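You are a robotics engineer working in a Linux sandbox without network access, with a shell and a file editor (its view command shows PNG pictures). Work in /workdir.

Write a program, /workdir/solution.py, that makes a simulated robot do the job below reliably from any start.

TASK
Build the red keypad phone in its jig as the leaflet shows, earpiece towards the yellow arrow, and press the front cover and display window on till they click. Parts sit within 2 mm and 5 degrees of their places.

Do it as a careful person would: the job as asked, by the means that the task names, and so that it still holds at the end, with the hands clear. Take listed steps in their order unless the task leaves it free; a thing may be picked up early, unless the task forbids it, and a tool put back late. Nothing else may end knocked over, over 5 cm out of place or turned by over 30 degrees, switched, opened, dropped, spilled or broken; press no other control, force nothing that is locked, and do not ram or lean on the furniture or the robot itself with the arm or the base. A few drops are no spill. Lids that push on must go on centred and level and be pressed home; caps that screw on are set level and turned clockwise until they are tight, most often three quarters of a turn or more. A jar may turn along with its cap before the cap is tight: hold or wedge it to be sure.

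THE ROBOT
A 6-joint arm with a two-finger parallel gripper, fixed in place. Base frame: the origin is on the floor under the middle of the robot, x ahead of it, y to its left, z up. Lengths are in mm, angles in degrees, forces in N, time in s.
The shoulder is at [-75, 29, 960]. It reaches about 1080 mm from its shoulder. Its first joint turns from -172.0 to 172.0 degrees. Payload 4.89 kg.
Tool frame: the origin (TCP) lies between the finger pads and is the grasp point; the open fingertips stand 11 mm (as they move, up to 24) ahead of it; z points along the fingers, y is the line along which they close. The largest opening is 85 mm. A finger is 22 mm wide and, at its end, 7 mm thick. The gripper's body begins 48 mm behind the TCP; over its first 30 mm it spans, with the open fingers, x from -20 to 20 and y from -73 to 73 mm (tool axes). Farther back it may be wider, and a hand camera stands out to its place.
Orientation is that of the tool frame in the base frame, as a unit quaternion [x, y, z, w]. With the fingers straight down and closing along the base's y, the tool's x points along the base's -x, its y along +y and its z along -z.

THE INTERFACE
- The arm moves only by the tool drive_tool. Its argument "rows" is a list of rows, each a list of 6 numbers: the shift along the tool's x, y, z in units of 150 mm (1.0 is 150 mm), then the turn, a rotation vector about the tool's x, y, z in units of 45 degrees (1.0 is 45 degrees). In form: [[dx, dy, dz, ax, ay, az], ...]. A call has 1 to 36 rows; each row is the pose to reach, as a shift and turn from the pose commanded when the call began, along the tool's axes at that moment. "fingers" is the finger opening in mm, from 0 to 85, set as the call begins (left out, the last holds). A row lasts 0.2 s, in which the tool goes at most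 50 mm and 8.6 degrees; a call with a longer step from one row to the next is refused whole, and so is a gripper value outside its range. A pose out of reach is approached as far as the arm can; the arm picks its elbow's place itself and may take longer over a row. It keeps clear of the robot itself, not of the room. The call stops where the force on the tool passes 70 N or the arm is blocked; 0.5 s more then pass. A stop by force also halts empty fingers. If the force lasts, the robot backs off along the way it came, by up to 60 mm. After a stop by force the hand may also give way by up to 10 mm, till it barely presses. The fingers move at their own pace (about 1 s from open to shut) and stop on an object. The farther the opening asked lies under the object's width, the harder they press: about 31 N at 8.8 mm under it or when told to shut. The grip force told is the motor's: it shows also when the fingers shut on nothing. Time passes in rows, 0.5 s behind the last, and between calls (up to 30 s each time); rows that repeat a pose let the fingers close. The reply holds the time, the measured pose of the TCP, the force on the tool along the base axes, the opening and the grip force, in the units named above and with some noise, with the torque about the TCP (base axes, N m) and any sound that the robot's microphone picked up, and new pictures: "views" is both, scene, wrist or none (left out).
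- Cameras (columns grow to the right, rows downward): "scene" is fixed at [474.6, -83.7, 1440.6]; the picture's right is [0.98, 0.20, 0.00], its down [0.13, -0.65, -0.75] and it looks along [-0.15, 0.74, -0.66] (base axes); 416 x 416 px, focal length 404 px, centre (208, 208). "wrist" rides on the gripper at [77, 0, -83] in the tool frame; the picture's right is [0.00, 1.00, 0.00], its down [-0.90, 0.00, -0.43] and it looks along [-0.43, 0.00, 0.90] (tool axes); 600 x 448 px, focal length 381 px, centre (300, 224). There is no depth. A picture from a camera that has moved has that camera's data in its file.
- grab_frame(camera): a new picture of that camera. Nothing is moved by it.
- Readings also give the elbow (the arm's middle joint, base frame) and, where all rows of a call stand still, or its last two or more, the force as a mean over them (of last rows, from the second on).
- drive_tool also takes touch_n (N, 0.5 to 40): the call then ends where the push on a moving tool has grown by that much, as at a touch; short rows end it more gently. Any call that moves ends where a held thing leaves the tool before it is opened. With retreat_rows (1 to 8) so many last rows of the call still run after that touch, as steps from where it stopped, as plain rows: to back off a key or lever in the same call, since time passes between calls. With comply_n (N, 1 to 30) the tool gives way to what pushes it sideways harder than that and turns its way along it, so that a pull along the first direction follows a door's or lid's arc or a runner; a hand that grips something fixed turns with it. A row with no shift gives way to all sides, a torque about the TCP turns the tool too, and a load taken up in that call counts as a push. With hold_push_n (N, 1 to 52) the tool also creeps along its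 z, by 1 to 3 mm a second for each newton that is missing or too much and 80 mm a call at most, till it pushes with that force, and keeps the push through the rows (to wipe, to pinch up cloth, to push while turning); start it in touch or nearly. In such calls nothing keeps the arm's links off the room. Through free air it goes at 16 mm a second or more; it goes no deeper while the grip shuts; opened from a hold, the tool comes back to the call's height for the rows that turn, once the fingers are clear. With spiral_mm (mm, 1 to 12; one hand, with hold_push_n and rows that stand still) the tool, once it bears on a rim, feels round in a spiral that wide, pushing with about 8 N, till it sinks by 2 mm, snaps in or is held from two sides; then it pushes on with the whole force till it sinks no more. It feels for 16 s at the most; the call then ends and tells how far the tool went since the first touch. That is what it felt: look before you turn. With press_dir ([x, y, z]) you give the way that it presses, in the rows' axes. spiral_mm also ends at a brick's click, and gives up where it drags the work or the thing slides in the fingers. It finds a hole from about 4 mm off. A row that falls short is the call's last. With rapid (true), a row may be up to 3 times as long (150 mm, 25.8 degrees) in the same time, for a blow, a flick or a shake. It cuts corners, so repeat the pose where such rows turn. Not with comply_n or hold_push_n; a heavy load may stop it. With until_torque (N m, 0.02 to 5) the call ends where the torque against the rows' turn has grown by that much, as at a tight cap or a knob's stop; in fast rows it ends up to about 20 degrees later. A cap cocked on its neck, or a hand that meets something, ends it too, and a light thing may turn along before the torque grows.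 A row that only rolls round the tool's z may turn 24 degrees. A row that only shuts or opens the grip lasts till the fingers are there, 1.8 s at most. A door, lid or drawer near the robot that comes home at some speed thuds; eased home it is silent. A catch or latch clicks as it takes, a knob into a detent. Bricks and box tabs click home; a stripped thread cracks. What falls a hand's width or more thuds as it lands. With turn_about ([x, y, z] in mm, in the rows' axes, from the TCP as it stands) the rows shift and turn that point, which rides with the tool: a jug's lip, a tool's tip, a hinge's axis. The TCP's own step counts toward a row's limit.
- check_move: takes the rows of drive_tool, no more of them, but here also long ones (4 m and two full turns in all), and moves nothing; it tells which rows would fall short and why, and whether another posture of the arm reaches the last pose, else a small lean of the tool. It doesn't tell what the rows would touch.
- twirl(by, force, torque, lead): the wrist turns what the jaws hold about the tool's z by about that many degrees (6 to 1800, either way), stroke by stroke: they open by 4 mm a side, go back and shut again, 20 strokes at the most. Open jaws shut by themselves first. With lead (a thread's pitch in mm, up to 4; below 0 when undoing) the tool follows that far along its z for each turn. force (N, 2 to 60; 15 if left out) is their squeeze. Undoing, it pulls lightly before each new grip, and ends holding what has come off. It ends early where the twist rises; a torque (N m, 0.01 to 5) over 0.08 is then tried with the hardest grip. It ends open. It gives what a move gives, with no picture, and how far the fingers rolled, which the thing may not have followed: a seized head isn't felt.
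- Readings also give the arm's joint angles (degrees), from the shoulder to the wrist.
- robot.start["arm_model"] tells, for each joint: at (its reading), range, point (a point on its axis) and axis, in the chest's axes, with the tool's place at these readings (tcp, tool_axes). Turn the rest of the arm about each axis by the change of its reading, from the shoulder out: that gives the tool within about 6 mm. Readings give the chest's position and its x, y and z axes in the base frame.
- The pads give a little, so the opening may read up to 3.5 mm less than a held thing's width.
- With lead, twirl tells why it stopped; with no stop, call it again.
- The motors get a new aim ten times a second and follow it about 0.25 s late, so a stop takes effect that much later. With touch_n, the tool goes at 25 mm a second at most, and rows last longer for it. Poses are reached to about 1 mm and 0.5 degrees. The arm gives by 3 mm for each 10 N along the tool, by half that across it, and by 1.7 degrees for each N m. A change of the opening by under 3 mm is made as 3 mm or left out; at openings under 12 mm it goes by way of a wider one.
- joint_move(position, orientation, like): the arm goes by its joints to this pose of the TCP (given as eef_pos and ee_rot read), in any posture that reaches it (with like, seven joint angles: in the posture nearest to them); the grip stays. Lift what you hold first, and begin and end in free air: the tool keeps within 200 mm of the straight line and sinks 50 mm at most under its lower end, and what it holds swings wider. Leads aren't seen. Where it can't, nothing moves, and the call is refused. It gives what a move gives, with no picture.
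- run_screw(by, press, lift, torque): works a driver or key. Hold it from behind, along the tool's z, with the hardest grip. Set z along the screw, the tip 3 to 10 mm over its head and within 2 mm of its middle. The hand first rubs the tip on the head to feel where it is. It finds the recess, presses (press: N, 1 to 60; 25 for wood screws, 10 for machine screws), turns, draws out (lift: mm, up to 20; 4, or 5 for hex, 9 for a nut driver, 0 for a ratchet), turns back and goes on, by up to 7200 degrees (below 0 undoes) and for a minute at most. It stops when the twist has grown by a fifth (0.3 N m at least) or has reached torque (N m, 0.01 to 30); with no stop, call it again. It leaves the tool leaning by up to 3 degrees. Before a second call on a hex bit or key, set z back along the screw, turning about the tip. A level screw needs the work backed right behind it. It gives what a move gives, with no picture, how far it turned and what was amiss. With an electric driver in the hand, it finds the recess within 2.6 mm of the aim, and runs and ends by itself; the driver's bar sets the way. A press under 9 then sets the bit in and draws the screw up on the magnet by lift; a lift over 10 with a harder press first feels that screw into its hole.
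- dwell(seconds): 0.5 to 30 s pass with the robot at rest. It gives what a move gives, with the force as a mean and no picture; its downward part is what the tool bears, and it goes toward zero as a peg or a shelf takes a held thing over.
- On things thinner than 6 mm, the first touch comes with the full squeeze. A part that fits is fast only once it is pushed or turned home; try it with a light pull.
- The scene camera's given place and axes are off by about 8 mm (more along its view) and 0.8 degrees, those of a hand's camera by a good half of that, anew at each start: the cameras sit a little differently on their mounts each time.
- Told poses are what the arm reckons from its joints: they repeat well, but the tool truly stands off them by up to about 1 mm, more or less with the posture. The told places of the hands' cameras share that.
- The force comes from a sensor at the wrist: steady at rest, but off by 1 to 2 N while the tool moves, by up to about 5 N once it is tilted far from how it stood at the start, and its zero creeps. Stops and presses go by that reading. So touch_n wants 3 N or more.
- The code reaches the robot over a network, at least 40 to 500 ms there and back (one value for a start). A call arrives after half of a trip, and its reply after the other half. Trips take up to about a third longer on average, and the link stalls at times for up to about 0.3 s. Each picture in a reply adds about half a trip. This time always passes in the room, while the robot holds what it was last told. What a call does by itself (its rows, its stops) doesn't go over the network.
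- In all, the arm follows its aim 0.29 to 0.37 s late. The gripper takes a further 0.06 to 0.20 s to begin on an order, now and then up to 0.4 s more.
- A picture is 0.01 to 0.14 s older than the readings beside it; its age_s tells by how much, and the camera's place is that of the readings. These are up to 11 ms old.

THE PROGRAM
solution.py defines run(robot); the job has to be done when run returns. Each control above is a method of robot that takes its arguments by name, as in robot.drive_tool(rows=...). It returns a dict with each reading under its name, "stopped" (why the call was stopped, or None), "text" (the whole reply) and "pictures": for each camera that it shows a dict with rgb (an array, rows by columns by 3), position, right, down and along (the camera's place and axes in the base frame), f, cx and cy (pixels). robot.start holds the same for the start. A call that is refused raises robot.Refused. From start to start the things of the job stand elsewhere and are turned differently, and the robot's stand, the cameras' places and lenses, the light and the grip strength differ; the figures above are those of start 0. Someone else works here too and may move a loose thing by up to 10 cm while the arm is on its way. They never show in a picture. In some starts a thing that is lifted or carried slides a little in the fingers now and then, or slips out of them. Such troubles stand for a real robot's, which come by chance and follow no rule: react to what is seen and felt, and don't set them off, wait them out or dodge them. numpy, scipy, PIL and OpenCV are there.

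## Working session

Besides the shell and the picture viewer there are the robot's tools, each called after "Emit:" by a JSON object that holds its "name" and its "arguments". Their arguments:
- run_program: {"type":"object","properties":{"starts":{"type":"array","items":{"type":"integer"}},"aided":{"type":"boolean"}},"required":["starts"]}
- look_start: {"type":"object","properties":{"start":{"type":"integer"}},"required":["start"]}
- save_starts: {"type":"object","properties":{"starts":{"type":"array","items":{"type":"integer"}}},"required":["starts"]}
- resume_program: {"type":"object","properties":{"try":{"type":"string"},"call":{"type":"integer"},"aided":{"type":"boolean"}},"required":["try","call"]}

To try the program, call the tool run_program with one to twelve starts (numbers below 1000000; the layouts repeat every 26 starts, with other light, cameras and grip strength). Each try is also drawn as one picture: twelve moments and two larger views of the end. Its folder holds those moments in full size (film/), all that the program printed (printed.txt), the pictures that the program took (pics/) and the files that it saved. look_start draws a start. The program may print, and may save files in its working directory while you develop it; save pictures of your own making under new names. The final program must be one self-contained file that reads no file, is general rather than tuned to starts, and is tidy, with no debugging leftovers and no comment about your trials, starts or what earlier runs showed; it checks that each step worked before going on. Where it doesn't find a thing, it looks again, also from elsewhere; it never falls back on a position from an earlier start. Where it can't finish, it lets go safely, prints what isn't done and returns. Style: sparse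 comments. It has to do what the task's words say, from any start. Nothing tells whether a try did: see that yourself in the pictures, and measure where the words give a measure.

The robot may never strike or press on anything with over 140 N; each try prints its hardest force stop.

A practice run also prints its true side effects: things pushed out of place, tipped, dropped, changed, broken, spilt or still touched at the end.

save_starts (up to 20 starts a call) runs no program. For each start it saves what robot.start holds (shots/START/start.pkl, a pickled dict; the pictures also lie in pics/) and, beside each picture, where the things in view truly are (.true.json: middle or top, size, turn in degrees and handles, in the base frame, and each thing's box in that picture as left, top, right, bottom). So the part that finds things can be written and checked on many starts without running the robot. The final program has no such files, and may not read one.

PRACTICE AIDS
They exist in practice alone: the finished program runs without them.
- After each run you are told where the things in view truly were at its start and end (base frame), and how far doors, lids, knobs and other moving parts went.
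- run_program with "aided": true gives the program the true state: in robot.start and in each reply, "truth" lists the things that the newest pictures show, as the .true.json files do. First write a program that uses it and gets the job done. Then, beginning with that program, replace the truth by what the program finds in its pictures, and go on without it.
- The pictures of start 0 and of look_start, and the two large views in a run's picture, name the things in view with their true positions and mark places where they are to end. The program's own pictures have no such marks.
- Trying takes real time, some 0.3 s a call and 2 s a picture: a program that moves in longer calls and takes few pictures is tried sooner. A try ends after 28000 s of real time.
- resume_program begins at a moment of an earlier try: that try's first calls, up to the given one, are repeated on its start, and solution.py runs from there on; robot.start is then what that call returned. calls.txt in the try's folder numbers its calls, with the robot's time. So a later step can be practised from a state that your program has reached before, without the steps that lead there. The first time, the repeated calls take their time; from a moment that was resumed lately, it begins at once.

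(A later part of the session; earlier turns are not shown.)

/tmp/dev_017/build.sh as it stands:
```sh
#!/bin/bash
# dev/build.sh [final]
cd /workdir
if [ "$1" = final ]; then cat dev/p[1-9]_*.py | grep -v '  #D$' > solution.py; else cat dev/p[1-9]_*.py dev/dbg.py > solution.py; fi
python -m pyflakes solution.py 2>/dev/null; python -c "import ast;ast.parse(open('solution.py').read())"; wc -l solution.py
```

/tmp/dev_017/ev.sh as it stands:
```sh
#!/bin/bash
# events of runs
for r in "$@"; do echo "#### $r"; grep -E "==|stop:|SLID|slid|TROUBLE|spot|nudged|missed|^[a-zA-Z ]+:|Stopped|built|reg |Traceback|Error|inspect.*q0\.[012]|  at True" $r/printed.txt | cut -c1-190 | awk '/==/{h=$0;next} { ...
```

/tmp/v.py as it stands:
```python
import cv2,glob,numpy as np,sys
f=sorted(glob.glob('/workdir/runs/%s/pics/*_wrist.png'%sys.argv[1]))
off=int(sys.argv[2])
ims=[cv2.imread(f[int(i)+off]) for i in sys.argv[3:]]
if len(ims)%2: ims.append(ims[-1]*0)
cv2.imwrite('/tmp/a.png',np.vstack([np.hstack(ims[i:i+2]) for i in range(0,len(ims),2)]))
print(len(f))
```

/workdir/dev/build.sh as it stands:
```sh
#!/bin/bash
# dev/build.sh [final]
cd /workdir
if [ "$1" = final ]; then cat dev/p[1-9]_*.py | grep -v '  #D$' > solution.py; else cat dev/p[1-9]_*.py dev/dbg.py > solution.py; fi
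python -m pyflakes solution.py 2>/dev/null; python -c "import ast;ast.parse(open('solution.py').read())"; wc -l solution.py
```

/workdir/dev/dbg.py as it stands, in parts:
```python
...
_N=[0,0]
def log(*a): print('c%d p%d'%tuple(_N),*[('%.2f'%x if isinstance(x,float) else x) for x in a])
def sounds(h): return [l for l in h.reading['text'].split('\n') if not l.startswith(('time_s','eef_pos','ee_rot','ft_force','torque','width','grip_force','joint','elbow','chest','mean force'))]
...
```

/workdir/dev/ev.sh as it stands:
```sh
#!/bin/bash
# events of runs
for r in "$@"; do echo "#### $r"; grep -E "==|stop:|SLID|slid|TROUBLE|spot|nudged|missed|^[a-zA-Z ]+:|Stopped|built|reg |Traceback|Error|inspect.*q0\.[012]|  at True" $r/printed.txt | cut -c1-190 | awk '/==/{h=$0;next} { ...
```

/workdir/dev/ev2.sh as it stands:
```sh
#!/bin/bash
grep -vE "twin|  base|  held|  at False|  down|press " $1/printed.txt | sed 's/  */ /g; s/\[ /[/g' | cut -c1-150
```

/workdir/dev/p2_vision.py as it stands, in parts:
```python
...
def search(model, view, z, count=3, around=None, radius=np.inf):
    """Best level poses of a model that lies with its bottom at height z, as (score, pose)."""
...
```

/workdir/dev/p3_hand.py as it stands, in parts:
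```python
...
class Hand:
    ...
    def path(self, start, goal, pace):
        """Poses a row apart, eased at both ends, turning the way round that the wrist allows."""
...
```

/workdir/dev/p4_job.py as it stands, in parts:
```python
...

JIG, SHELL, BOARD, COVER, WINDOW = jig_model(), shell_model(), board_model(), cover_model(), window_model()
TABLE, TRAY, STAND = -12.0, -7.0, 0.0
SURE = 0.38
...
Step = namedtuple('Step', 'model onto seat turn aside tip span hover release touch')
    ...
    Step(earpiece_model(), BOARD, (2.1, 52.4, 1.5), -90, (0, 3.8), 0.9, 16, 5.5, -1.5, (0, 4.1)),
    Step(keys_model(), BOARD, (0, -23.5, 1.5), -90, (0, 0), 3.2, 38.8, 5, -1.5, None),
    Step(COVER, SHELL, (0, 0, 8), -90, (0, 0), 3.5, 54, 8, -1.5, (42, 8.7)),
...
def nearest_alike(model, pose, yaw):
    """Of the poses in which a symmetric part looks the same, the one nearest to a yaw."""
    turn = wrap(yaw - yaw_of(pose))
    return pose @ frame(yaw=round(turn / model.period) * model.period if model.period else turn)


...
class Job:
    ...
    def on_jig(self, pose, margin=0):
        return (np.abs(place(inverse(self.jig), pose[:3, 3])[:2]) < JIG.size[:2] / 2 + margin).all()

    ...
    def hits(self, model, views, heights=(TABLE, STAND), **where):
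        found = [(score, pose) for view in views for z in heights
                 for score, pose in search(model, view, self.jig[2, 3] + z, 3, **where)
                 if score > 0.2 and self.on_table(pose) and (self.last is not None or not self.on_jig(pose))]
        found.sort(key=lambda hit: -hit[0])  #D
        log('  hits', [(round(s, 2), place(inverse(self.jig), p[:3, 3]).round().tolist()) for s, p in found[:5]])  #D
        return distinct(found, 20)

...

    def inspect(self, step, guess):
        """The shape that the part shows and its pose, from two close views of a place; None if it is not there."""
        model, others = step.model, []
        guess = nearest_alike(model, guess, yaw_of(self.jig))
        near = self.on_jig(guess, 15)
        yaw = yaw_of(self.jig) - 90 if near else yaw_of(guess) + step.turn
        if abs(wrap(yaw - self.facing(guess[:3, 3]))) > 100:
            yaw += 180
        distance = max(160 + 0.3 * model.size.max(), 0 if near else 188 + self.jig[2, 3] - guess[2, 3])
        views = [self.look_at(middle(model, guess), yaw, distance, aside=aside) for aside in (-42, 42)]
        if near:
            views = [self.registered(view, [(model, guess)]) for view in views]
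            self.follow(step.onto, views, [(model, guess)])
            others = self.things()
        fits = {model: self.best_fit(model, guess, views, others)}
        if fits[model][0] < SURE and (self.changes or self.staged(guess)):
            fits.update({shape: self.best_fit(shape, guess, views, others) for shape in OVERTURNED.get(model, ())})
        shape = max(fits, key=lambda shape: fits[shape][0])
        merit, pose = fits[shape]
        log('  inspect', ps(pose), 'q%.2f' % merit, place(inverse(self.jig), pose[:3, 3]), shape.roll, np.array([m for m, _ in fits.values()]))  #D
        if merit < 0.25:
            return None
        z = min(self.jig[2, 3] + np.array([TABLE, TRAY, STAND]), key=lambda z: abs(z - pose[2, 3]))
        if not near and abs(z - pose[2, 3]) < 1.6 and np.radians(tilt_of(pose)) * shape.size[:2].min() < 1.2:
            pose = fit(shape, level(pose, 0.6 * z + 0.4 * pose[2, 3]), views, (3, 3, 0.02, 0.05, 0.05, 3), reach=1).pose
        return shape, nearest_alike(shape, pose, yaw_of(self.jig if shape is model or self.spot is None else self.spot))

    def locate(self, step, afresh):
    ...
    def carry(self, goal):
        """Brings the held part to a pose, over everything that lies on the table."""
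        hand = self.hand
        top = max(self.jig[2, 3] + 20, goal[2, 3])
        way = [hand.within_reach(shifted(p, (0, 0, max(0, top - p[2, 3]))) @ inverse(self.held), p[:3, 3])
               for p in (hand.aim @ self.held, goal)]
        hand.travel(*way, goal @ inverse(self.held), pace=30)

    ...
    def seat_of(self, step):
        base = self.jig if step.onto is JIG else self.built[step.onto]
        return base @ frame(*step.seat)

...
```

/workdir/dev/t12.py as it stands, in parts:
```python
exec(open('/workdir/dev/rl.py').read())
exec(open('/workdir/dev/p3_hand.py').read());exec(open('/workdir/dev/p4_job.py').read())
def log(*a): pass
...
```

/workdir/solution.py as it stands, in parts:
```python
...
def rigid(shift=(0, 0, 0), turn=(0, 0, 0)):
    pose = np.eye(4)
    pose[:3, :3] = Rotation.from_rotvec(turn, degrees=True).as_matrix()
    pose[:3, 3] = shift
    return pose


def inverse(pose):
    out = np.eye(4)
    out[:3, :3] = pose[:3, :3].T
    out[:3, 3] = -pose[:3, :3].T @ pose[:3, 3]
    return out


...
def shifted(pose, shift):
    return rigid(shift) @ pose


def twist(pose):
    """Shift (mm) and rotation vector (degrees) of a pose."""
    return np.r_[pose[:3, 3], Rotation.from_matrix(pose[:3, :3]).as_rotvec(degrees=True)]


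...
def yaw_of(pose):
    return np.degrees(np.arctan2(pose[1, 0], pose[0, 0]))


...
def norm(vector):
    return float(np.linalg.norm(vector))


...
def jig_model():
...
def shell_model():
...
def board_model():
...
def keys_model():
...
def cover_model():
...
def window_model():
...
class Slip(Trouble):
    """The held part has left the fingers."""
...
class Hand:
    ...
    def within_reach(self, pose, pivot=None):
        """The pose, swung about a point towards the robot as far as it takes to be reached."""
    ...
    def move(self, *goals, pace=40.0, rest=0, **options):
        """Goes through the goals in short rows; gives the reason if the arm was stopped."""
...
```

```bash
cd /workdir; dev/ev.sh runs/023_* | grep -v "held thing left the tool; the commanded pose is now the measured one \[ ...... *...... *79[0-9]" | cut -c1-150; for r in runs/023_*; do echo $r $(grep -E "FEEL" $r/printed.txt | awk '{print $4}'); done
```

```text
#### runs/023_start13
c21 p9 == back shell
c40 p16   stop: stopped in row 20: the held thing left the tool; the commanded pose is now the measured on [ 482.00  654.10  794.20 |  0.49  0.14  -94
back shell: it slipped out of the fingers
c40 p16   TROUBLE [ 482.00  654.10  794.20 |  0.49  0.14  -94.94]
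c48 p19   spot [  -0. -140.  -12.    0.   -0.   90.] 0.01
c87 p31 == battery
battery: it slipped out of the fingers
c99 p35   TROUBLE [ 415.50  698.40  793.60 |  0.19  0.17  -41.84]
c105 p37   inspect [ 405.20  708.59  744.00 |  5.61  0.12   54.74] q0.10 [-124.9   -12.88   -7.83] None [0.1]
c346 p126 == front cover
c380 p135 == display window
The phone is built.
#### runs/023_start15
c21 p9 == back shell
c39 p16   stop: stopped in row 12: the held thing left the tool; the commanded pose is now the measured on [ 396.40  665.00  788.50 | -0.12 -0.30 -135
back shell: it slipped out of the fingers
c39 p16   TROUBLE [ 396.40  665.00  788.50 | -0.12 -0.30 -135.33]
c128 p47 == loudspeaker
c152 p57   slid? [ 0.06  0.01  0.01 -0.02 -0.26 -0.  ] [-0.07  0.01  0.29 -0.03 -1.02 -0.  ] s0.59 vs 0.57
c306 p113 == front cover
c342 p123 == display window
c346 p125   inspect [ 339.38  439.36  747.89 | -0.33 24.10  164.59] q0.03 [ 120.38 -198.61   -3.85] None [0.03]
c360 p130   stop: stopped in row 6: the held thing left the tool; the commanded pose is now the measured one [ 476.40  565.10  801.00 |  0.04  0.16 -1
display window: it slipped out of the fingers
c360 p130   TROUBLE [ 476.40  565.10  801.00 |  0.04  0.16 -118.31]
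c366 p132   inspect [ 513.00  534.64  748.94 | -10.95  0.25  164.38] q0.13 [175.03  -8.26  -2.73] None [0.13]
c380 p137   stop: stopped in row 6: the held thing left the tool; the commanded pose is now the measured one [ 451.10  619.20  800.60 | -1.48 -4.63 -1
display window: it slipped out of the fingers
c380 p137   TROUBLE [ 451.10  619.20  800.60 | -1.48 -4.63 -129.34]
c386 p139   inspect [ 461.99  607.45  741.58 | -0.59 -6.28  114.62] q0.09 [ 87.42   6.82 -10.09] None [0.09]
The phone is built.
#### runs/023_start16
c54 p21 == battery
c60 p24   spot [   0. -140.  -12.    0.    0.    0.] 0.01
c324 p119 == front cover
c358 p128 == display window
The phone is built.
#### runs/023_start17
c53 p21 == battery
c59 p24   spot [   0. -140.  -12.    0.    0.    0.] 0.01
c130 p48 == loudspeaker
c151 p57   slid? [-0.02 -0.01  0.12 -0.01 -0.3  -0.  ] [-0.66  0.01  1.39 -0.04 -0.96  0.  ] s0.62 vs 0.56
c307 p113 == front cover
c345 p124 == display window
The phone is built.
#### runs/023_start18
c54 p21 == battery
c60 p24   spot [   0. -140.  -12.    0.    0.    0.] 0.01
c308 p114 == front cover
c342 p123 == display window
The phone is built.
#### runs/023_start20
c315 p120 == front cover
c349 p129 == display window
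The phone is built.
#### runs/023_start23
c299 p111 == front cover
c337 p122 == display window
The phone is built.
#### runs/023_start24
c53 p21 == battery
c59 p24   spot [  -0. -140.  -12.    0.    0.    0.] 0.01
c128 p47 == loudspeaker
c152 p57   slid? [ 0.06 -0.03  0.01  0.   -0.28 -0.  ] [-0.23 -0.05  0.54 -0.02 -1.35 -0.  ] s0.54 vs 0.51
c307 p113 == front cover
c344 p123 == display window
The phone is built.
runs/023_start13 -0.21 -0.06 0.08 -0.04 -0.13 -0.16 -0.59 -0.49 1.51 1.93
runs/023_start15 -0.36 -0.04 -0.03 -0.30 -0.41 -0.36 -0.71 -0.58 1.31 1.72
runs/023_start16 -0.47 -0.06 -0.16 -0.05 -0.04 -0.39 -0.42 -0.48 1.28 1.72
runs/023_start17 -0.25 0.04 -0.10 -0.07 -0.20 -0.03 -0.46 -0.38 1.24 2.01
runs/023_start18 -0.37 0.02 -0.32 -0.26 -0.31 -0.20 -0.66 -0.28 1.17 1.86
runs/023_start20 -0.47 -0.06 -0.09 -0.31 -0.30 -0.34 -0.72 -0.37 1.22 1.50
runs/023_start23 -0.31 -0.30 -0.44 -0.40 -0.19 -0.24 -0.52 -0.42 1.11 1.41
runs/023_start24 -0.39 -0.18 -0.37 -0.19 -0.20 -0.00 -0.55 -0.69 1.36 1.83
```

View /workdir/runs/023_start17/film.png

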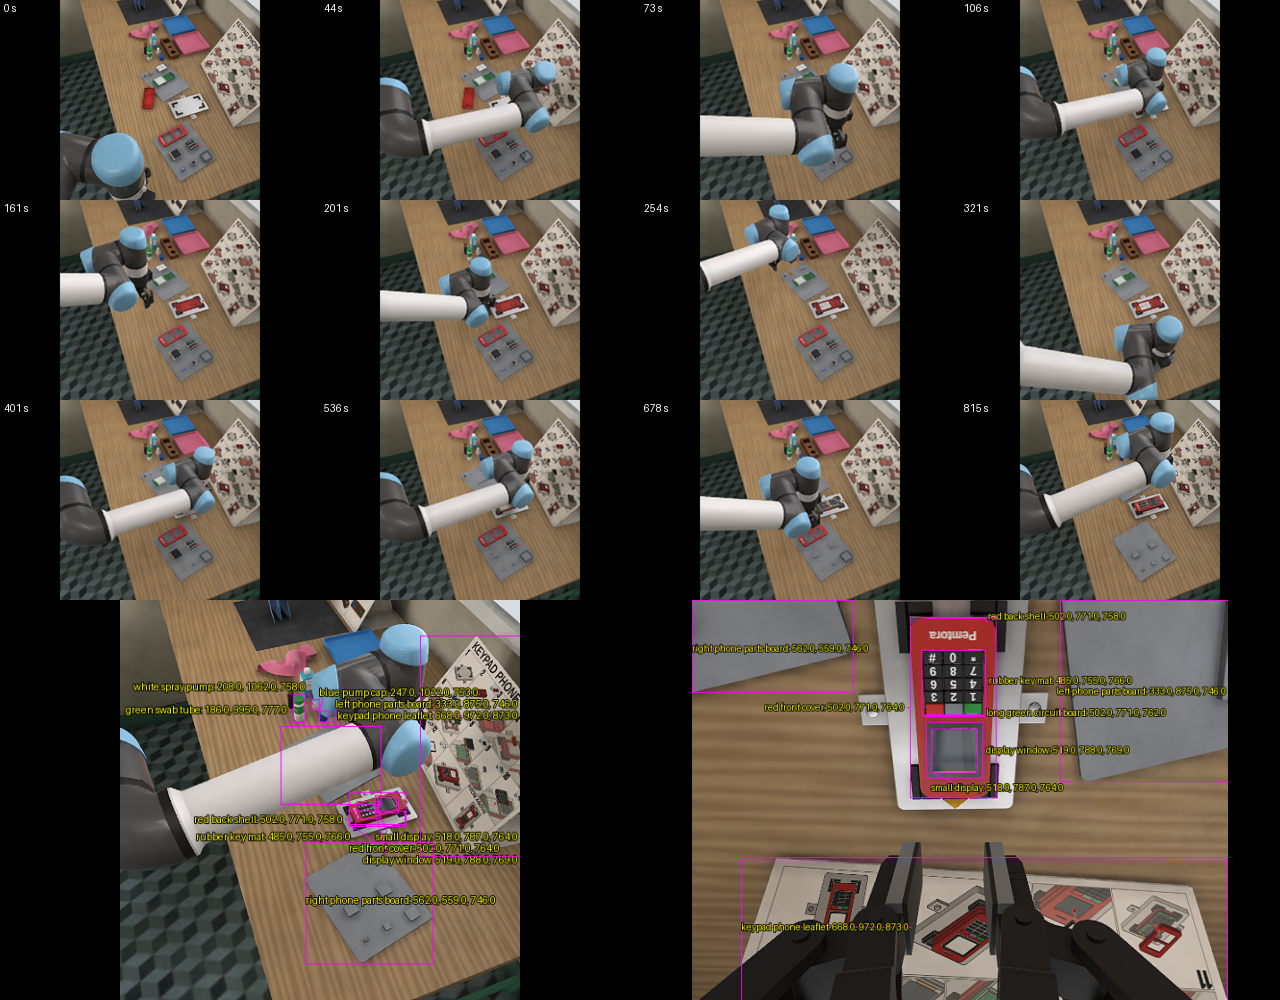

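```bash
cd /workdir; ls shots/0 shots/0/pics; python - <<'E'
import json,glob
for f in glob.glob('shots/0/pics/*scene.true.json'):
    for t in json.load(open(f)) if isinstance(json.load(open(f)),list) else json.load(open(f)).get('things',[]):
        if any(k in str(t) for k in ('speaker','motor','pump cap')): print(t)
E
python - <<'E'
p='/workdir/dev/dbg.py';s=open(p).read()
s=s.replace("def log(*a): print('c%d p%d'%tuple(_N),*[('%.2f'%x if isinstance(x,float) else x) for x in a])",
"""_print=print
def log(*a):
    with open('log.txt','a') as f: _print('c%d p%d'%tuple(_N),*[('%.2f'%x if isinstance(x,float) else x) for x in a],file=f)
def print(*a):
    _print(*a)
    with open('log.txt','a') as f: _print(*a,file=f)""")
open(p,'w').write(s)
E
sed -i 's#\$r/printed.txt#$(ls $r/log.txt $r/printed.txt 2>/dev/null | head -1)#' dev/ev.sh; sed -i 's#\$1/printed.txt#$(ls $1/log.txt $1/printed.txt 2>/dev/null | head -1)#' dev/ev2.sh; cat dev/v.py
```

```text
shots/0:
pics
start.pkl

shots/0/pics:
000_scene.json
000_scene.png
000_scene.true.json
000_wrist.json
000_wrist.png
000_wrist.true.json
{'name': 'round loudspeaker', 'centre': [634.0, 424.0, 755.0], 'size': [20.0, 20.0, 6.0], 'yaw': -47.0, 'tilt': 0, 'foot_top_z': [752.0, 757.0], 'box': [326, 307, 337, 317]}
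{'name': 'blue shaker motor', 'centre': [598.0, 390.0, 755.0], 'size': [9.0, 16.0, 6.0], 'yaw': -47.0, 'tilt': 0, 'foot_top_z': [752.0, 757.0], 'box': [309, 319, 318, 327]}
import cv2,glob,numpy as np,sys,os
f=sorted(glob.glob('/workdir/runs/%s/pics/*_wrist.png'%sys.argv[1]),key=lambda s:int(os.path.basename(s).split('_')[0]))
off=int(sys.argv[2])
ims=[cv2.imread(f[int(i)+off]) for i in sys.argv[3:]]
if len(ims)%2: ims.append(ims[-1]*0)
cv2.imwrite('/tmp/a.png',np.vstack([np.hstack(ims[i:i+2]) for i in range(0,len(ims),2)]))
print(len(f))
```

```bash
cd /workdir; cat dev/x4.py; nproc; grep -h "slipped" -B1 runs/01[2-7]_*/printed.txt runs/02[23]_*/printed.txt | grep -E "stop:" | wc -l; python - <<'E'
import glob,re,pickle,numpy as np
np.set_printoptions(precision=0,suppress=True)
for r in sorted(glob.glob('/workdir/runs/01[5-7]_*')+glob.glob('/workdir/runs/02[23]_*')):
    try: J=pickle.load(open(r+'/state0.pkl','rb'))['jig']
    except: continue
    L=open(r+'/printed.txt').read().split('\n');last=None
    for i,l in enumerate(L):
        m=re.search(r'inspect \[\s*(\S+)\s+(\S+)\s+(\S+) \|.*?\] q(\S+)',l)
        if m and float(m[4])>.25: last=np.array([float(m[k]) for k in (1,2,3)])
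        if 'slipped' in l:
            t=re.search(r'TROUBLE \[\s*(\S+)\s+(\S+)\s+(\S+)',L[i+1]);p=np.array([float(t[k]) for k in (1,2,3)])
            nx=None
            for l2 in L[i+1:]:
                m=re.search(r'inspect \[\s*(\S+)\s+(\S+)\s+(\S+) \|\s*(\S+)\s+(\S+).*?\] q(\S+)',l2)
                if m and float(m[6])>.25: nx=np.array([float(m[k]) for k in (1,2,3,4,5)]);break
            f=lambda q:(np.linalg.inv(J)@np.r_[q[:3],1])[:3]
            print(r[14:],l[:14],'from',f(last),'noticed',f(p),'found',None if nx is None else (f(nx),nx[3:]))
E
```

```text
_put = Job.put_in
def put(self, step):
    if not DROPS.get(step.model.name): return _put(self, step)
    x, y, z, lean = DROPS[step.model.name].pop(0)
    hand = self.hand
    at = place(self.jig, (x, y, z))
    tool = tool_pose((0, 0, 0), yaw_of(self.jig) + (160 if lean > 0 else -90), lean)
    tool = shifted(tool, at - (tool @ self.held)[:3, 3])
    log('  DROP', x, y, z, lean, hand.reaches(tool))
    hand.rise(30)
    self.go(hand.within_reach(tool, at))
    hand.holding = False
    hand.move(hand.aim, rest=1, fingers=hand.opening + 8)
    raise Slip('dropped on purpose')
Job.put_in = put
def go(job,k):
    for step in STEPS[k:LAST]:
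        try: job.fit_part(step)
        except Trouble as t: print('FAILED', t); return
2
17Traceback (most recent call last):
  File "<stdin>", line 17, in <module>
  File "<stdin>", line 16, in <lambda>
TypeError: 'NoneType' object is not subscriptable
```

```bash
cd /workdir; cat > dev/slips.py <<'E'
import glob,re,pickle,sys,os,numpy as np
np.set_printoptions(precision=0,suppress=True)
for r in sys.argv[1:]:
    try: J=pickle.load(open(r+'/state0.pkl','rb'))['jig']
    except: continue
    L=open(r+'/log.txt' if os.path.exists(r+'/log.txt') else r+'/printed.txt').read().split('\n');last=np.zeros(3)
    pat=r'inspect \[\s*(\S+)\s+(\S+)\s+(\S+) \|\s*(\S+)\s+(\S+).*?\] q(\S+)'
    for i,l in enumerate(L):
        m=re.search(pat,l)
        if m and float(m[6])>.25: last=np.array([float(m[k]) for k in (1,2,3)])
        if 'slipped' in l:
            t=re.search(r'TROUBLE \[\s*(\S+)\s+(\S+)\s+(\S+)',L[i+1]);p=np.array([float(t[k]) for k in (1,2,3)])
            nx=None
            for l2 in L[i+1:]:
                m=re.search(pat,l2)
                if m and float(m[6])>.25: nx=np.array([float(m[k]) for k in (1,2,3,4,5)]);break
            f=lambda q:(np.linalg.inv(J)@np.r_[q[:3],1])[:3]
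            print(r[5:],l[:14],'from',f(last),'noticed',f(p),'found',None if nx is None else (f(nx),nx[3:]))
E
python dev/slips.py runs/01[5-7]_* runs/02[23]_* | sed 's/array//g'
```

```text
015_start1 display window from [ 141. -903. -750.] noticed [ 2. 23. 50.] found None
016_start11 shaker motor:  from [ 139. -802. -750.] noticed [41. -0. 45.] found None
016_start11 key mat: it sl from [ 139. -802. -750.] noticed [ -2. -22.  48.] found None
016_start8 battery: it sl from [ 138. -901. -751.] noticed [-162.  -64.   44.] found None
017_start14 aerial block:  from [ 192. -851. -751.] noticed [-267.  -38.   35.] found None
017_start19 battery: it sl from [ 194. -800. -751.] noticed [ -54. -100.   44.] found None
017_start25 loudspeaker: i from [ 143. -850. -751.] noticed [ 2. 25. 46.] found None
017_start25 circuit board: from [ 143. -850. -751.] noticed [-11.  -4.  41.] found None
017_start25 circuit board: from [ 143. -850. -751.] noticed [-0.  2. 43.] found None
017_start4 display: it sl from [  93. -798. -753.] noticed [ 1. 23. 45.] found None
022_start8 battery: it sl from [   1. -140.  -12.] noticed [ -1. -15.  29.] found (([ -0., -14.,   2.]), ([-0., -0.]))
022_start8 display window from [318.  38.  -0.] noticed [189.  32.  48.] found (([240.,  35.,  -0.]), ([-0.,  0.]))
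023_start13 back shell: it from [-138.   16.   -7.] noticed [-32.   3.  42.] found (([-41.,   6.,  -0.]), ([-0.,  0.]))
023_start13 battery: it sl from [-293.  -11.   -1.] noticed [-110.  -13.   42.] found (([-166.,  -16.,   -8.]), ([-1.,  1.]))
023_start15 back shell: it from [-115. -184.   -7.] noticed [ 0.  1. 37.] found (([-1., -8.,  2.]), ([-3., -0.]))
023_start15 display window from [226. -42.  -0.] noticed [128. -13.  49.] found (([184., -22.,  -8.]), ([11.,  2.]))
023_start15 display window from [184. -22.  -8.] noticed [71.  7. 49.] found (([122.,  -5., -13.]), ([1., 1.]))
```

```bash
cd /workdir; python - <<'E'
p='dev/p4_job.py';s=open(p).read()
s=s.replace("""JIG, SHELL, BOARD, COVER, WINDOW = jig_model(), shell_model(), board_model(), cover_model(), window_model()
""","""JIG, SHELL, BOARD, KEYS = jig_model(), shell_model(), board_model(), keys_model()
COVER, WINDOW = cover_model(), window_model()
""")
s=s.replace("Step(keys_model(), BOARD","Step(KEYS, BOARD")
s=s.replace("""    def inspect(self, step, guess):
        \"\"\"The shape that the part shows and its pose, from two close views of a place; None if it is not there.\"\"\"
        model, others = step.model, []
        guess = nearest_alike(model, guess, yaw_of(self.jig))
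        near = self.on_jig(guess, 15)
""","""    def laid_out(self):
        \"\"\"The yaw of a round part, which is kept as it was laid out, square to the key mat beside it.\"\"\"
        return yaw_of((self.hits(KEYS, self.survey, (STAND,)) + [self.jig])[0] if self.last is None else self.last)

    def inspect(self, step, guess):
        \"\"\"The shape that the part shows and its pose, from two close views of a place; None if it is not there.\"\"\"
        model, others = step.model, []
        near = self.on_jig(guess, 15)
        square = yaw_of(self.jig) if near or model.period else self.laid_out()
        guess = nearest_alike(model, guess, square)
""")
s=s.replace("""        return shape, nearest_alike(shape, pose, yaw_of(self.jig if shape is model or self.spot is None else self.spot))
""","""        return shape, nearest_alike(shape, pose, square if shape is model or self.spot is None else yaw_of(self.spot))
""")
open(p,'w').write(s)
E
cat > dev/x5.py <<'E'
_put = Job.put_in
_R = {}
def put(self, step):
    if 'rng' not in _R: _R['rng'] = np.random.default_rng(int(self.robot.start['pictures']['scene']['rgb'].astype(np.int64).sum()) if 'pictures' in self.robot.start and 'scene' in self.robot.start['pictures'] else 0)
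    rng = _R['rng']
    if step.model.name in _R or rng.random() > CHANCE.get(step.model.name, 0.5):
        _R[step.model.name] = 1
        return _put(self, step)
    _R[step.model.name] = 1
    hand = self.hand
    seat, now = self.seat_of(step), hand.pose @ self.held
    way = (now - seat)[:3, 3] * (1, 1, 0)
    d = min(rng.uniform(0, 30) if rng.random() < 0.6 else rng.uniform(30, 110), norm(way))
    goal = shifted(seat, way / max(norm(way), 1) * d + np.r_[rng.uniform(-3, 3, 2), 0])
    goal[2, 3] = max(self.jig[2, 3] + 20, seat[2, 3] + step.hover + 7) + 2
    t = 500 / step.model.size.max()
    goal = goal @ rigid(turn=(*rng.uniform(-1, 1, 2) * min(t, 20), rng.uniform(-8, 8)))
    goal = hand.within_reach(goal @ inverse(self.held), goal[:3, 3]) @ self.held
    log('  DROP', twist(inverse(self.jig) @ goal))
    self.carry(goal)
    hand.holding = False
    hand.move(hand.aim, rest=1, fingers=hand.opening + 4)
    raise Slip('it slipped on purpose')
Job.put_in = put
CHANCE = {'aerial block': 1, 'loudspeaker': 1, 'shaker motor': 1, 'earpiece': 1}
E
dev/build.sh; cat dev/x5.py >> solution.py
```

```text
1433 solution.py
```

Emit:
{"name": "run_program", "arguments": {"starts": [0,3,6,9,12,15]}}

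```text
start 0: the program ran to its end; ended at 1237 s after 565 calls; force stops 0; side effects: none; picture: runs/024_start0/film.png
truly, at the start (base frame, mm): red back shell middle [310.0, 631.0, 751.0], turned 174.0 degrees; small white battery middle [214.0, 782.0, 755.0], turned -42.0 degrees; round loudspeaker middle [634.0, 424.0, 755.0], turned -47.0 degrees; orange aerial block middle [164.0, 727.0, 755.0], turned -42.0 degrees; blue shaker motor middle [598.0, 390.0, 755.0], turned -47.0 degrees; long green circuit board middle [241.0, 703.0, 754.0], turned -42.0 degrees; small display middle [559.0, 447.0, 754.0], turned -47.0 degrees; silver earpiece middle [140.0, 701.0, 754.0], turned -42.0 degrees; rubber key mat middle [619.0, 503.0, 756.0], turned -47.0 degrees; red front cover middle [534.0, 532.0, 749.0], turned -47.0 degrees; display window middle [681.0, 462.0, 754.0], turned -47.0 degrees; left phone parts board middle [247.0, 699.0, 746.0], turned -42.0 degrees
truly, at the end (base frame, mm): red back shell middle [466.0, 665.0, 758.0], turned -45.0 degrees; small display middle [484.0, 682.0, 764.0], turned -45.0 degrees; rubber key mat middle [451.0, 649.0, 766.0], turned -45.0 degrees; red front cover middle [466.0, 665.0, 764.0], turned -45.0 degrees; display window middle [483.0, 682.0, 769.0], turned -45.0 degrees; keypad phone leaflet middle [622.0, 815.0, 873.0], turned -49.0 degrees; right phone parts board middle [587.0, 482.0, 746.0], turned -47.0 degrees; left phone parts board middle [247.0, 699.0, 746.0], turned -42.0 degrees; blue pump cap middle [212.0, 916.0, 753.0], turned -45.0 degrees; green swab tube middle [151.0, 889.0, 777.0], turned -45.0 degrees; white spray pump middle [173.0, 956.0, 758.0], turned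 -45.0 degrees
battery: it slipped on purpose
aerial block: it slipped on purpose
loudspeaker: it slipped on purpose
shaker motor: it slipped on purpose
earpiece: it slipped on purpose
front cover: it slipped on purpose
The phone is built.

start 3: the program ran to its end; ended at 1361 s after 584 calls; force stops 0; side effects: none; picture: runs/024_start3/film.png
truly, at the start (base frame, mm): red back shell middle [133.0, 691.0, 746.0], turned -11.0 degrees; small white battery middle [259.0, 944.0, 755.0], turned -48.0 degrees; round loudspeaker middle [673.0, 504.0, 755.0], turned -42.0 degrees; orange aerial block middle [204.0, 893.0, 755.0], turned -48.0 degrees; blue shaker motor middle [640.0, 467.0, 755.0], turned -42.0 degrees; long green circuit board middle [279.0, 863.0, 754.0], turned -48.0 degrees; small display middle [595.0, 520.0, 754.0], turned -42.0 degrees; silver earpiece middle [178.0, 870.0, 754.0], turned -48.0 degrees; rubber key mat middle [651.0, 581.0, 756.0], turned -42.0 degrees; red front cover middle [563.0, 602.0, 749.0], turned -42.0 degrees; display window middle [717.0, 545.0, 754.0], turned -42.0 degrees; green swab tube middle [115.0, 924.0, 777.0], turned -45.0 degrees; left phone parts board middle [284.0, 858.0, 746.0], turned -48.0 degrees
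truly, at the end (base frame, mm): red back shell middle [431.0, 701.0, 758.0], turned -45.0 degrees; long green circuit board middle [431.0, 701.0, 762.0], turned -45.0 degrees; small display middle [448.0, 717.0, 764.0], turned -46.0 degrees; rubber key mat middle [414.0, 684.0, 766.0], turned -45.0 degrees; red front cover middle [431.0, 701.0, 764.0], turned -45.0 degrees; display window middle [448.0, 717.0, 769.0], turned -46.0 degrees; keypad phone leaflet middle [662.0, 838.0, 873.0], turned -40.0 degrees; left phone parts board middle [284.0, 858.0, 746.0], turned -48.0 degrees; right phone parts board middle [620.0, 558.0, 746.0], turned -42.0 degrees
aerial block: it slipped on purpose
loudspeaker: it slipped on purpose
shaker motor: it slipped on purpose
earpiece: it slipped on purpose
key mat: it slipped on purpose
display window: it slipped on purpose
The phone is built.

start 6: the program ran to its end; ended at 1980 s after 846 calls; force stops 2, the hardest at 93 N; side effects: none; picture: runs/024_start6/film.png
truly, at the start (base frame, mm): red back shell middle [285.0, 569.0, 749.0], turned 5.0 degrees; small white battery middle [239.0, 835.0, 755.0], turned -40.0 degrees; round loudspeaker middle [631.0, 424.0, 755.0], turned -45.0 degrees; orange aerial block middle [191.0, 778.0, 755.0], turned -40.0 degrees; blue shaker motor middle [595.0, 389.0, 755.0], turned -45.0 degrees; long green circuit board middle [269.0, 758.0, 754.0], turned -40.0 degrees; small display middle [555.0, 444.0, 754.0], turned -45.0 degrees; silver earpiece middle [168.0, 751.0, 754.0], turned -40.0 degrees; rubber key mat middle [614.0, 502.0, 756.0], turned -45.0 degrees; red front cover middle [527.0, 528.0, 749.0], turned -45.0 degrees; display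 window middle [677.0, 463.0, 754.0], turned -45.0 degrees; right phone parts board middle [582.0, 481.0, 746.0], turned -45.0 degrees
truly, at the end (base frame, mm): red back shell middle [431.0, 629.0, 758.0], turned -45.0 degrees; small white battery middle [421.0, 619.0, 757.0], turned -44.0 degrees; round loudspeaker middle [470.0, 663.0, 760.0], turned -51.0 degrees; orange aerial block middle [398.0, 590.0, 757.0], turned 135.0 degrees; long green circuit board middle [269.0, 758.0, 754.0], turned -40.0 degrees; small display middle [555.0, 444.0, 754.0], turned -45.0 degrees; silver earpiece middle [168.0, 752.0, 754.0], turned -40.0 degrees; rubber key mat middle [614.0, 502.0, 756.0], turned -45.0 degrees; red front cover middle [527.0, 528.0, 749.0], turned -45.0 degrees; display window middle [677.0, 463.0, 754.0], turned -45.0 degrees; keypad phone leaflet middle [600.0, 805.0, 873.0], turned -55.0 degrees; right phone parts board middle [582.0, 481.0, 746.0], turned -45.0 degrees; left phone parts board middle [274.0, 754.0, 746.0], turned -40.0 degrees; blue pump cap middle [176.0, 881.0, 753.0], turned -45.0 degrees; green swab tube middle [115.0, 854.0, 777.0], turned -45.0 degrees
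back shell: it slipped on purpose
battery: it slipped on purpose
aerial block: it slipped on purpose
aerial block: something is in the way of the fingers
aerial block: something is in the way of the fingers
aerial block: something is in the way of the fingers
aerial block: something is in the way of the fingers
aerial block: something is in the way of the fingers
aerial block: something is in the way of the fingers
aerial block: something is in the way of the fingers
aerial block: something is in the way of the fingers
aerial block: something is in the way of the fingers
aerial block: something is in the way of the fingers
aerial block: something is in the way of the fingers
aerial block: something is in the way of the fingers
aerial block: something is in the way of the fingers
aerial block: something is in the way of the fingers
aerial block: the fingers missed it
loudspeaker: it slipped on purpose
loudspeaker: the fingers missed it
loudspeaker: it slipped out of the fingers
loudspeaker: the fingers missed it
loudspeaker: the fingers missed it
loudspeaker: the fingers missed it
loudspeaker: the fingers missed it
loudspeaker: something is in the way of the fingers
loudspeaker: something is in the way of the fingers
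loudspeaker: it slipped out of the fingers
loudspeaker: it slipped out of the fingers
loudspeaker: something is in the way of the fingers
loudspeaker: something is in the way of the fingers
loudspeaker: something is in the way of the fingers
loudspeaker: something is in the way of the fingers
loudspeaker: something is in the way of the fingers
loudspeaker: something is in the way of the fingers
loudspeaker: something is in the way of the fingers
loudspeaker: something is in the way of the fingers
loudspeaker: something is in the way of the fingers
loudspeaker: something is in the way of the fingers
loudspeaker: something is in the way of the fingers
loudspeaker: something is in the way of the fingers
loudspeaker: something is in the way of the fingers
loudspeaker: something is in the way of the fingers
loudspeaker: something is in the way of the fingers
loudspeaker: something is in the way of the fingers
loudspeaker: something is in the way of the fingers
Stopped: the loudspeaker could not be fitted. Not fitted: loudspeaker, shaker motor, circuit board, display, earpiece, key mat, front cover, display window.

start 9: the program ran to its end; ended at 1409 s after 771 calls; force stops 0; side effects: none; picture: runs/024_start9/film.png
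truly, at the start (base frame, mm): red back shell middle [321.0, 719.0, 749.0], turned 58.0 degrees; small white battery middle [298.0, 903.0, 755.0], turned -32.0 degrees; round loudspeaker middle [635.0, 443.0, 755.0], turned -64.0 degrees; orange aerial block middle [258.0, 839.0, 755.0], turned -32.0 degrees; blue shaker motor middle [590.0, 421.0, 755.0], turned -64.0 degrees; long green circuit board middle [338.0, 830.0, 754.0], turned -32.0 degrees; small display middle [569.0, 486.0, 754.0], turned -64.0 degrees; rubber key mat middle [643.0, 523.0, 756.0], turned -64.0 degrees; red front cover middle [569.0, 575.0, 749.0], turned -64.0 degrees; display window middle [691.0, 465.0, 754.0], turned -64.0 degrees; right phone parts board middle [606.0, 513.0, 746.0], turned -64.0 degrees
truly, at the end (base frame, mm): red back shell middle [502.0, 700.0, 758.0], turned -45.0 degrees; small white battery middle [492.0, 690.0, 757.0], turned -45.0 degrees; round loudspeaker middle [516.0, 727.0, 757.0], turned -43.0 degrees; orange aerial block middle [470.0, 661.0, 757.0], turned 135.0 degrees; blue shaker motor middle [533.0, 711.0, 757.0], turned -45.0 degrees; long green circuit board middle [401.0, 635.0, 742.0], turned 41.0 degrees; small display middle [569.0, 486.0, 754.0], turned -64.0 degrees; silver earpiece middle [257.0, 798.0, 754.0], turned -32.0 degrees; rubber key mat middle [643.0, 523.0, 756.0], turned -64.0 degrees; red front cover middle [569.0, 575.0, 749.0], turned -64.0 degrees; display window middle [691.0, 465.0, 754.0], turned -64.0 degrees; left phone parts board middle [359.0, 817.0, 746.0], turned -32.0 degrees; right phone parts board middle [606.0, 513.0, 746.0], turned -64.0 degrees; blue pump cap middle [247.0, 952.0, 753.0],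 turned -45.0 degrees; keypad phone leaflet middle [656.0, 878.0, 873.0], turned -41.0 degrees; white spray pump middle [207.0, 991.0, 758.0], turned -45.0 degrees
battery: it slipped on purpose
aerial block: it slipped on purpose
loudspeaker: it slipped on purpose
shaker motor: it slipped on purpose
circuit board: it slipped on purpose
circuit board: it slipped out of the fingers
circuit board: it slipped out of the fingers
circuit board: the fingers missed it
circuit board: the fingers missed it
circuit board: the fingers missed it
circuit board: the fingers missed it
circuit board: the fingers missed it
circuit board: the fingers missed it
circuit board: the fingers missed it
circuit board: the fingers missed it
circuit board: the fingers missed it
circuit board: the fingers missed it
circuit board: something is in the way of the fingers
circuit board: something is in the way of the fingers
circuit board: something is in the way of the fingers
circuit board: something is in the way of the fingers
circuit board: something is in the way of the fingers
circuit board: something is in the way of the fingers
circuit board: something is in the way of the fingers
circuit board: the fingers missed it
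circuit board: something is in the way of the fingers
circuit board: something is in the way of the fingers
circuit board: something is in the way of the fingers
circuit board: something is in the way of the fingers
circuit board: something is in the way of the fingers
circuit board: something is in the way of the fingers
Stopped: the circuit board could not be fitted. Not fitted: circuit board, display, earpiece, key mat, front cover, display window.

start 12: the program ran to its end; ended at 691 s after 323 calls; force stops 0; side effects: none; picture: runs/024_start12/film.png
truly, at the start (base frame, mm): red back shell middle [361.0, 630.0, 746.0], turned 61.0 degrees; small white battery middle [184.0, 921.0, 755.0], turned -29.0 degrees; round loudspeaker middle [620.0, 586.0, 755.0], turned -43.0 degrees; orange aerial block middle [148.0, 855.0, 755.0], turned -29.0 degrees; blue shaker motor middle [586.0, 550.0, 755.0], turned -43.0 degrees; long green circuit board middle [229.0, 850.0, 754.0], turned -29.0 degrees; small display middle [542.0, 603.0, 754.0], turned -43.0 degrees; silver earpiece middle [131.0, 824.0, 754.0], turned -29.0 degrees; rubber key mat middle [599.0, 664.0, 756.0], turned -43.0 degrees; red front cover middle [511.0, 686.0, 749.0], turned -43.0 degrees; display window middle [664.0, 627.0, 754.0], turned -43.0 degrees; left phone parts board middle [235.0, 847.0, 746.0], turned -29.0 degrees
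truly, at the end (base frame, mm): red back shell middle [431.0, 771.0, 758.0], turned -45.0 degrees; small white battery middle [422.0, 761.0, 757.0], turned -45.0 degrees; round loudspeaker middle [446.0, 798.0, 757.0], turned -38.0 degrees; orange aerial block middle [399.0, 732.0, 757.0], turned -45.0 degrees; long green circuit board middle [229.0, 850.0, 754.0], turned -29.0 degrees; small display middle [542.0, 603.0, 754.0], turned -43.0 degrees; silver earpiece middle [131.0, 824.0, 754.0], turned -29.0 degrees; rubber key mat middle [599.0, 664.0, 756.0], turned -43.0 degrees; red front cover middle [511.0, 686.0, 749.0], turned -43.0 degrees; display window middle [664.0, 627.0, 754.0], turned -43.0 degrees; left phone parts board middle [235.0, 847.0, 746.0], turned -29.0 degrees; green swab tube middle [115.0, 995.0, 777.0], turned -45.0 degrees; blue pump cap middle [177.0, 1022.0, 753.0], turned -45.0 degrees; white spray pump middle [137.0, 1062.0, 758.0], turned -45.0 degrees; short dust brush middle [72.0, 1031.0, 782.0], turned -45.0 degrees; square cleaner bottle middle [90.0, 1101.0, 785.0], turned -45.0 degrees
battery: it slipped on purpose
aerial block: it slipped on purpose
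loudspeaker: it slipped on purpose
shaker motor: it slipped on purpose
Stopped: the shaker motor could not be fitted. Not fitted: shaker motor, circuit board, display, earpiece, key mat, front cover, display window.

start 15: the program ran to its end; ended at 1608 s after 732 calls; force stops 0; side effects: none; picture: runs/024_start15/film.png
truly, at the start (base frame, mm): red back shell middle [184.0, 617.0, 751.0], turned -74.0 degrees; small white battery middle [184.0, 823.0, 755.0], turned -57.0 degrees; round loudspeaker middle [505.0, 417.0, 755.0], turned -15.0 degrees; orange aerial block middle [121.0, 781.0, 755.0], turned -57.0 degrees; blue shaker motor middle [492.0, 369.0, 755.0], turned -15.0 degrees; long green circuit board middle [190.0, 740.0, 754.0], turned -57.0 degrees; small display middle [429.0, 396.0, 754.0], turned -15.0 degrees; silver earpiece middle [92.0, 762.0, 754.0], turned -57.0 degrees; rubber key mat middle [451.0, 477.0, 756.0], turned -15.0 degrees; red front cover middle [363.0, 456.0, 749.0], turned -15.0 degrees; display window middle [526.0, 474.0, 754.0], turned -15.0 degrees; right phone parts board middle [434.0, 442.0, 746.0], turned -15.0 degrees
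truly, at the end (base frame, mm): red back shell middle [395.0, 665.0, 758.0], turned -45.0 degrees; small white battery middle [385.0, 654.0, 757.0], turned -45.0 degrees; round loudspeaker middle [410.0, 691.0, 757.0], turned 108.0 degrees; orange aerial block middle [363.0, 625.0, 757.0], turned -45.0 degrees; blue shaker motor middle [417.0, 606.0, 743.0], turned -57.0 degrees; long green circuit board middle [190.0, 740.0, 754.0], turned -57.0 degrees; small display middle [429.0, 396.0, 754.0], turned -15.0 degrees; silver earpiece middle [92.0, 762.0, 754.0], turned -57.0 degrees; rubber key mat middle [451.0, 477.0, 756.0], turned -15.0 degrees; red front cover middle [363.0, 456.0, 749.0], turned -15.0 degrees; display window middle [526.0, 474.0, 754.0], turned -15.0 degrees; right phone parts board middle [434.0, 442.0, 746.0], turned -15.0 degrees; keypad phone leaflet middle [600.0, 804.0, 873.0], turned -54.0 degrees; left phone parts board middle [194.0, 734.0, 746.0], turned -57.0 degrees; blue pump cap middle [141.0, 916.0, 753.0], turned -45.0 degrees
battery: it slipped on purpose
aerial block: it slipped on purpose
loudspeaker: it slipped on purpose
loudspeaker: something is in the way of the fingers
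shaker motor: it slipped on purpose
shaker motor: something is in the way of the fingers
shaker motor: something is in the way of the fingers
shaker motor: something is in the way of the fingers
shaker motor: something is in the way of the fingers
shaker motor: something is in the way of the fingers
shaker motor: something is in the way of the fingers
shaker motor: something is in the way of the fingers
shaker motor: something is in the way of the fingers
shaker motor: something is in the way of the fingers
shaker motor: something is in the way of the fingers
shaker motor: something is in the way of the fingers
shaker motor: something is in the way of the fingers
shaker motor: something is in the way of the fingers
shaker motor: something is in the way of the fingers
shaker motor: something is in the way of the fingers
shaker motor: something is in the way of the fingers
shaker motor: something is in the way of the fingers
shaker motor: something is in the way of the fingers
shaker motor: something is in the way of the fingers
shaker motor: something is in the way of the fingers
shaker motor: something is in the way of the fingers
shaker motor: something is in the way of the fingers
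shaker motor: something is in the way of the fingers
shaker motor: something is in the way of the fingers
shaker motor: something is in the way of the fingers
shaker motor: something is in the way of the fingers
shaker motor: something is in the way of the fingers
Stopped: the shaker motor could not be fitted. Not fitted: shaker motor, circuit board, display, earpiece, key mat, front cover, display window.
```

```bash
cd /workdir; dev/ev2.sh runs/024_start6 | awk '/== aerial/{f=1} f' | grep -vE "hits|TROUBLE|before|resync|traces" | awk '{k=$3; if($0~/in the way/)next; print}' | cut -c1-135 | sed -n '1,14p;30,75p'
```

```text
c111 p39 == aerial block
c121 p44 inspect [190.46 778.32 753.49 | 1.22 0.16 139.65] q0.51 [-274.85 -65.76 0.09] None [0.51]
c127 p46 gripped 10.80 19.60 [0.01 -0.05 -0.17 -0.01 0.24 0.04] s0.57 c0.15 v0.76
c128 p46 DROP [-23.19 -54.89 22.02 -0.94 -11.61 0.93]
aerial block: it slipped on purpose
c136 p48 inspect [344.37 631.04 740.80 | 0.03 -0.15 35.86] q0.49 [-61.87 -60.54 -12.14] None [0.49]
c138 p49 spot [0. -140. -12. 0. 0. 45.] 0.01
c143 p50 at True high 3.35
c149 p52 inspect [344.32 631.00 741.00 | 0.26 -0.04 35.89] q0.47 [-61.87 -60.6 -11.95] None [0.47]
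c151 p53 spot [0. -140. -12. 0. 0. 45.] 0.01
c156 p54 at True high 2.33
c162 p56 inspect [344.23 630.98 741.05 | 0.64 0.01 36.01] q0.49 [-61.92 -60.67 -11.9 ] None [0.49]
c167 p57 at True high 10.35
c180 p62 inspect [344.28 630.81 740.59 | -0.06 -0.28 36.07] q0.49 [-61.77 -60.76 -12.36] None [0.49]
c260 p86 at True high 10.42
c267 p88 inspect [344.22 630.95 741.11 | 0.55 -0.00 35.96] q0.47 [-61.91 -60.7 -11.84] None [0.47]
c269 p89 spot [0. -140. -12. 0. 0. 0.] 0.01
c274 p90 at True high 10.59
c281 p92 inspect [344.25 630.95 741.11 | 0.46 -0.03 35.84] q0.47 [-61.89 -60.68 -11.83] None [0.47]
c283 p93 spot [0. -140. -12. 0. 0. 45.] 0.01
c288 p94 at True high 10.21
c301 p99 inspect [344.05 630.75 740.58 | 0.44 -0.17 36.08] q0.47 [-61.88 -60.96 -12.37] None [0.47]
c303 p100 spot [0. -140. -12. 0. 0. 45.] 0.01
c308 p101 at True high 10.70
c314 p103 inspect [344.28 630.97 741.08 | 0.21 0.07 35.90] q0.48 [-61.88 -60.65 -11.87] None [0.48]
c316 p104 spot [0. -140. -12. 0. 0. 0.] 0.01
c321 p105 at True high 10.73
c328 p107 inspect [344.26 630.98 741.11 | 0.52 0.04 35.93] q0.48 [-61.9 -60.65 -11.84] None [0.48]
c330 p108 spot [0. -140. -12. 0. 0. 0.] 0.01
c335 p109 at True high 10.80
c342 p111 inspect [344.15 630.89 741.13 | 0.63 0.08 35.90] q0.47 [-61.92 -60.8 -11.81] None [0.47]
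c344 p112 spot [0. -140. -12. 0. 0. 45.] 0.01
c349 p113 at True high 1.86
c350 p113 missed 22.80 0.10
aerial block: the fingers missed it
c363 p118 inspect [344.64 631.19 740.62 | 0.94 -0.09 35.93] q0.38 [-61.79 -60.23 -12.33] None [0.38]
c365 p119 spot [0. -140. -12. 0. 0. 45.] 0.01
c372 p121 gripped 25.90 18.50 [0.08 -0.08 -0.28 -0.06 0.31 0.16] s0.64 c0.66 v0.89
c381 p123 inspect [331.44 531.09 740.98 | -0.70 0.26 0.07] q0.43 [-0.12 -140.18 -11.74] None [0.43]
c389 p125 gripped 10.80 21.10 [0.3 -0.06 -0.17 -0.01 -0.11 0.06] s0.57 c0.39 v0.76
c402 p130 inspect [398.78 591.29 754.80 | 2.27 0.09 -45.14] q0.48 [4.66 -49.97 1.98] None [0.48]
c402 p130 CHECK [0.16 0.57 0.15 2.27 0.08 0.07]
c404 p130 FEEL -0.03
c405 p130 == loudspeaker
c415 p135 inspect [631.04 423.78 751.97 | -0.70 -0.42 0.00] q0.57 [287.21 -3.44 -0.29] None [0.57]
c421 p137 gripped 19.70 17.30 [-0.09 -0.11 -0.1 -0.02 -0.43 -0. ] s0.69 c0.51 v1.00
c422 p137 DROP [13.2 29.65 21.99 -3.54 6.32 -6.01]
loudspeaker: it slipped on purpose
c430 p139 inspect [461.61 642.01 757.76 | -0.12 -0.16 0.00] q0.56 [13. 30.34 4.86] None [0.56]
c434 p140 at True high 1.15
c435 p140 stop: stopped in row 2: the held thing left the tool; the commanded pose is now the measured one [463.00 641.70 787.50 | -0.1
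c435 p140 missed 17.30 0.00
loudspeaker: the fingers missed it
c441 p142 inspect [457.85 637.85 757.84 | -0.01 -0.34 0.00] q0.56 [13.3 24.75 4.96] None [0.56]
c451 p144 gripped 19.70 17.10 [0.12 -0.09 1.13 0. -0.07 0. ] s0.64 c0.44 v1.00
c452 p144 stop: stopped in row 4: the held thing left the tool; the commanded pose is now the measured one [458.70 637.20 789.20 | 0.22
loudspeaker: it slipped out of the fingers
c458 p146 inspect [459.81 639.38 757.68 | 0.22 -0.31 -45.15] q0.57 [13.59 27.22 4.79] None [0.57]
c462 p147 at True high 0.82
c463 p147 stop: stopped in row 2: the held thing left the tool; the commanded pose is now the measured one [461.10 638.70 787.80 | 0.34
```

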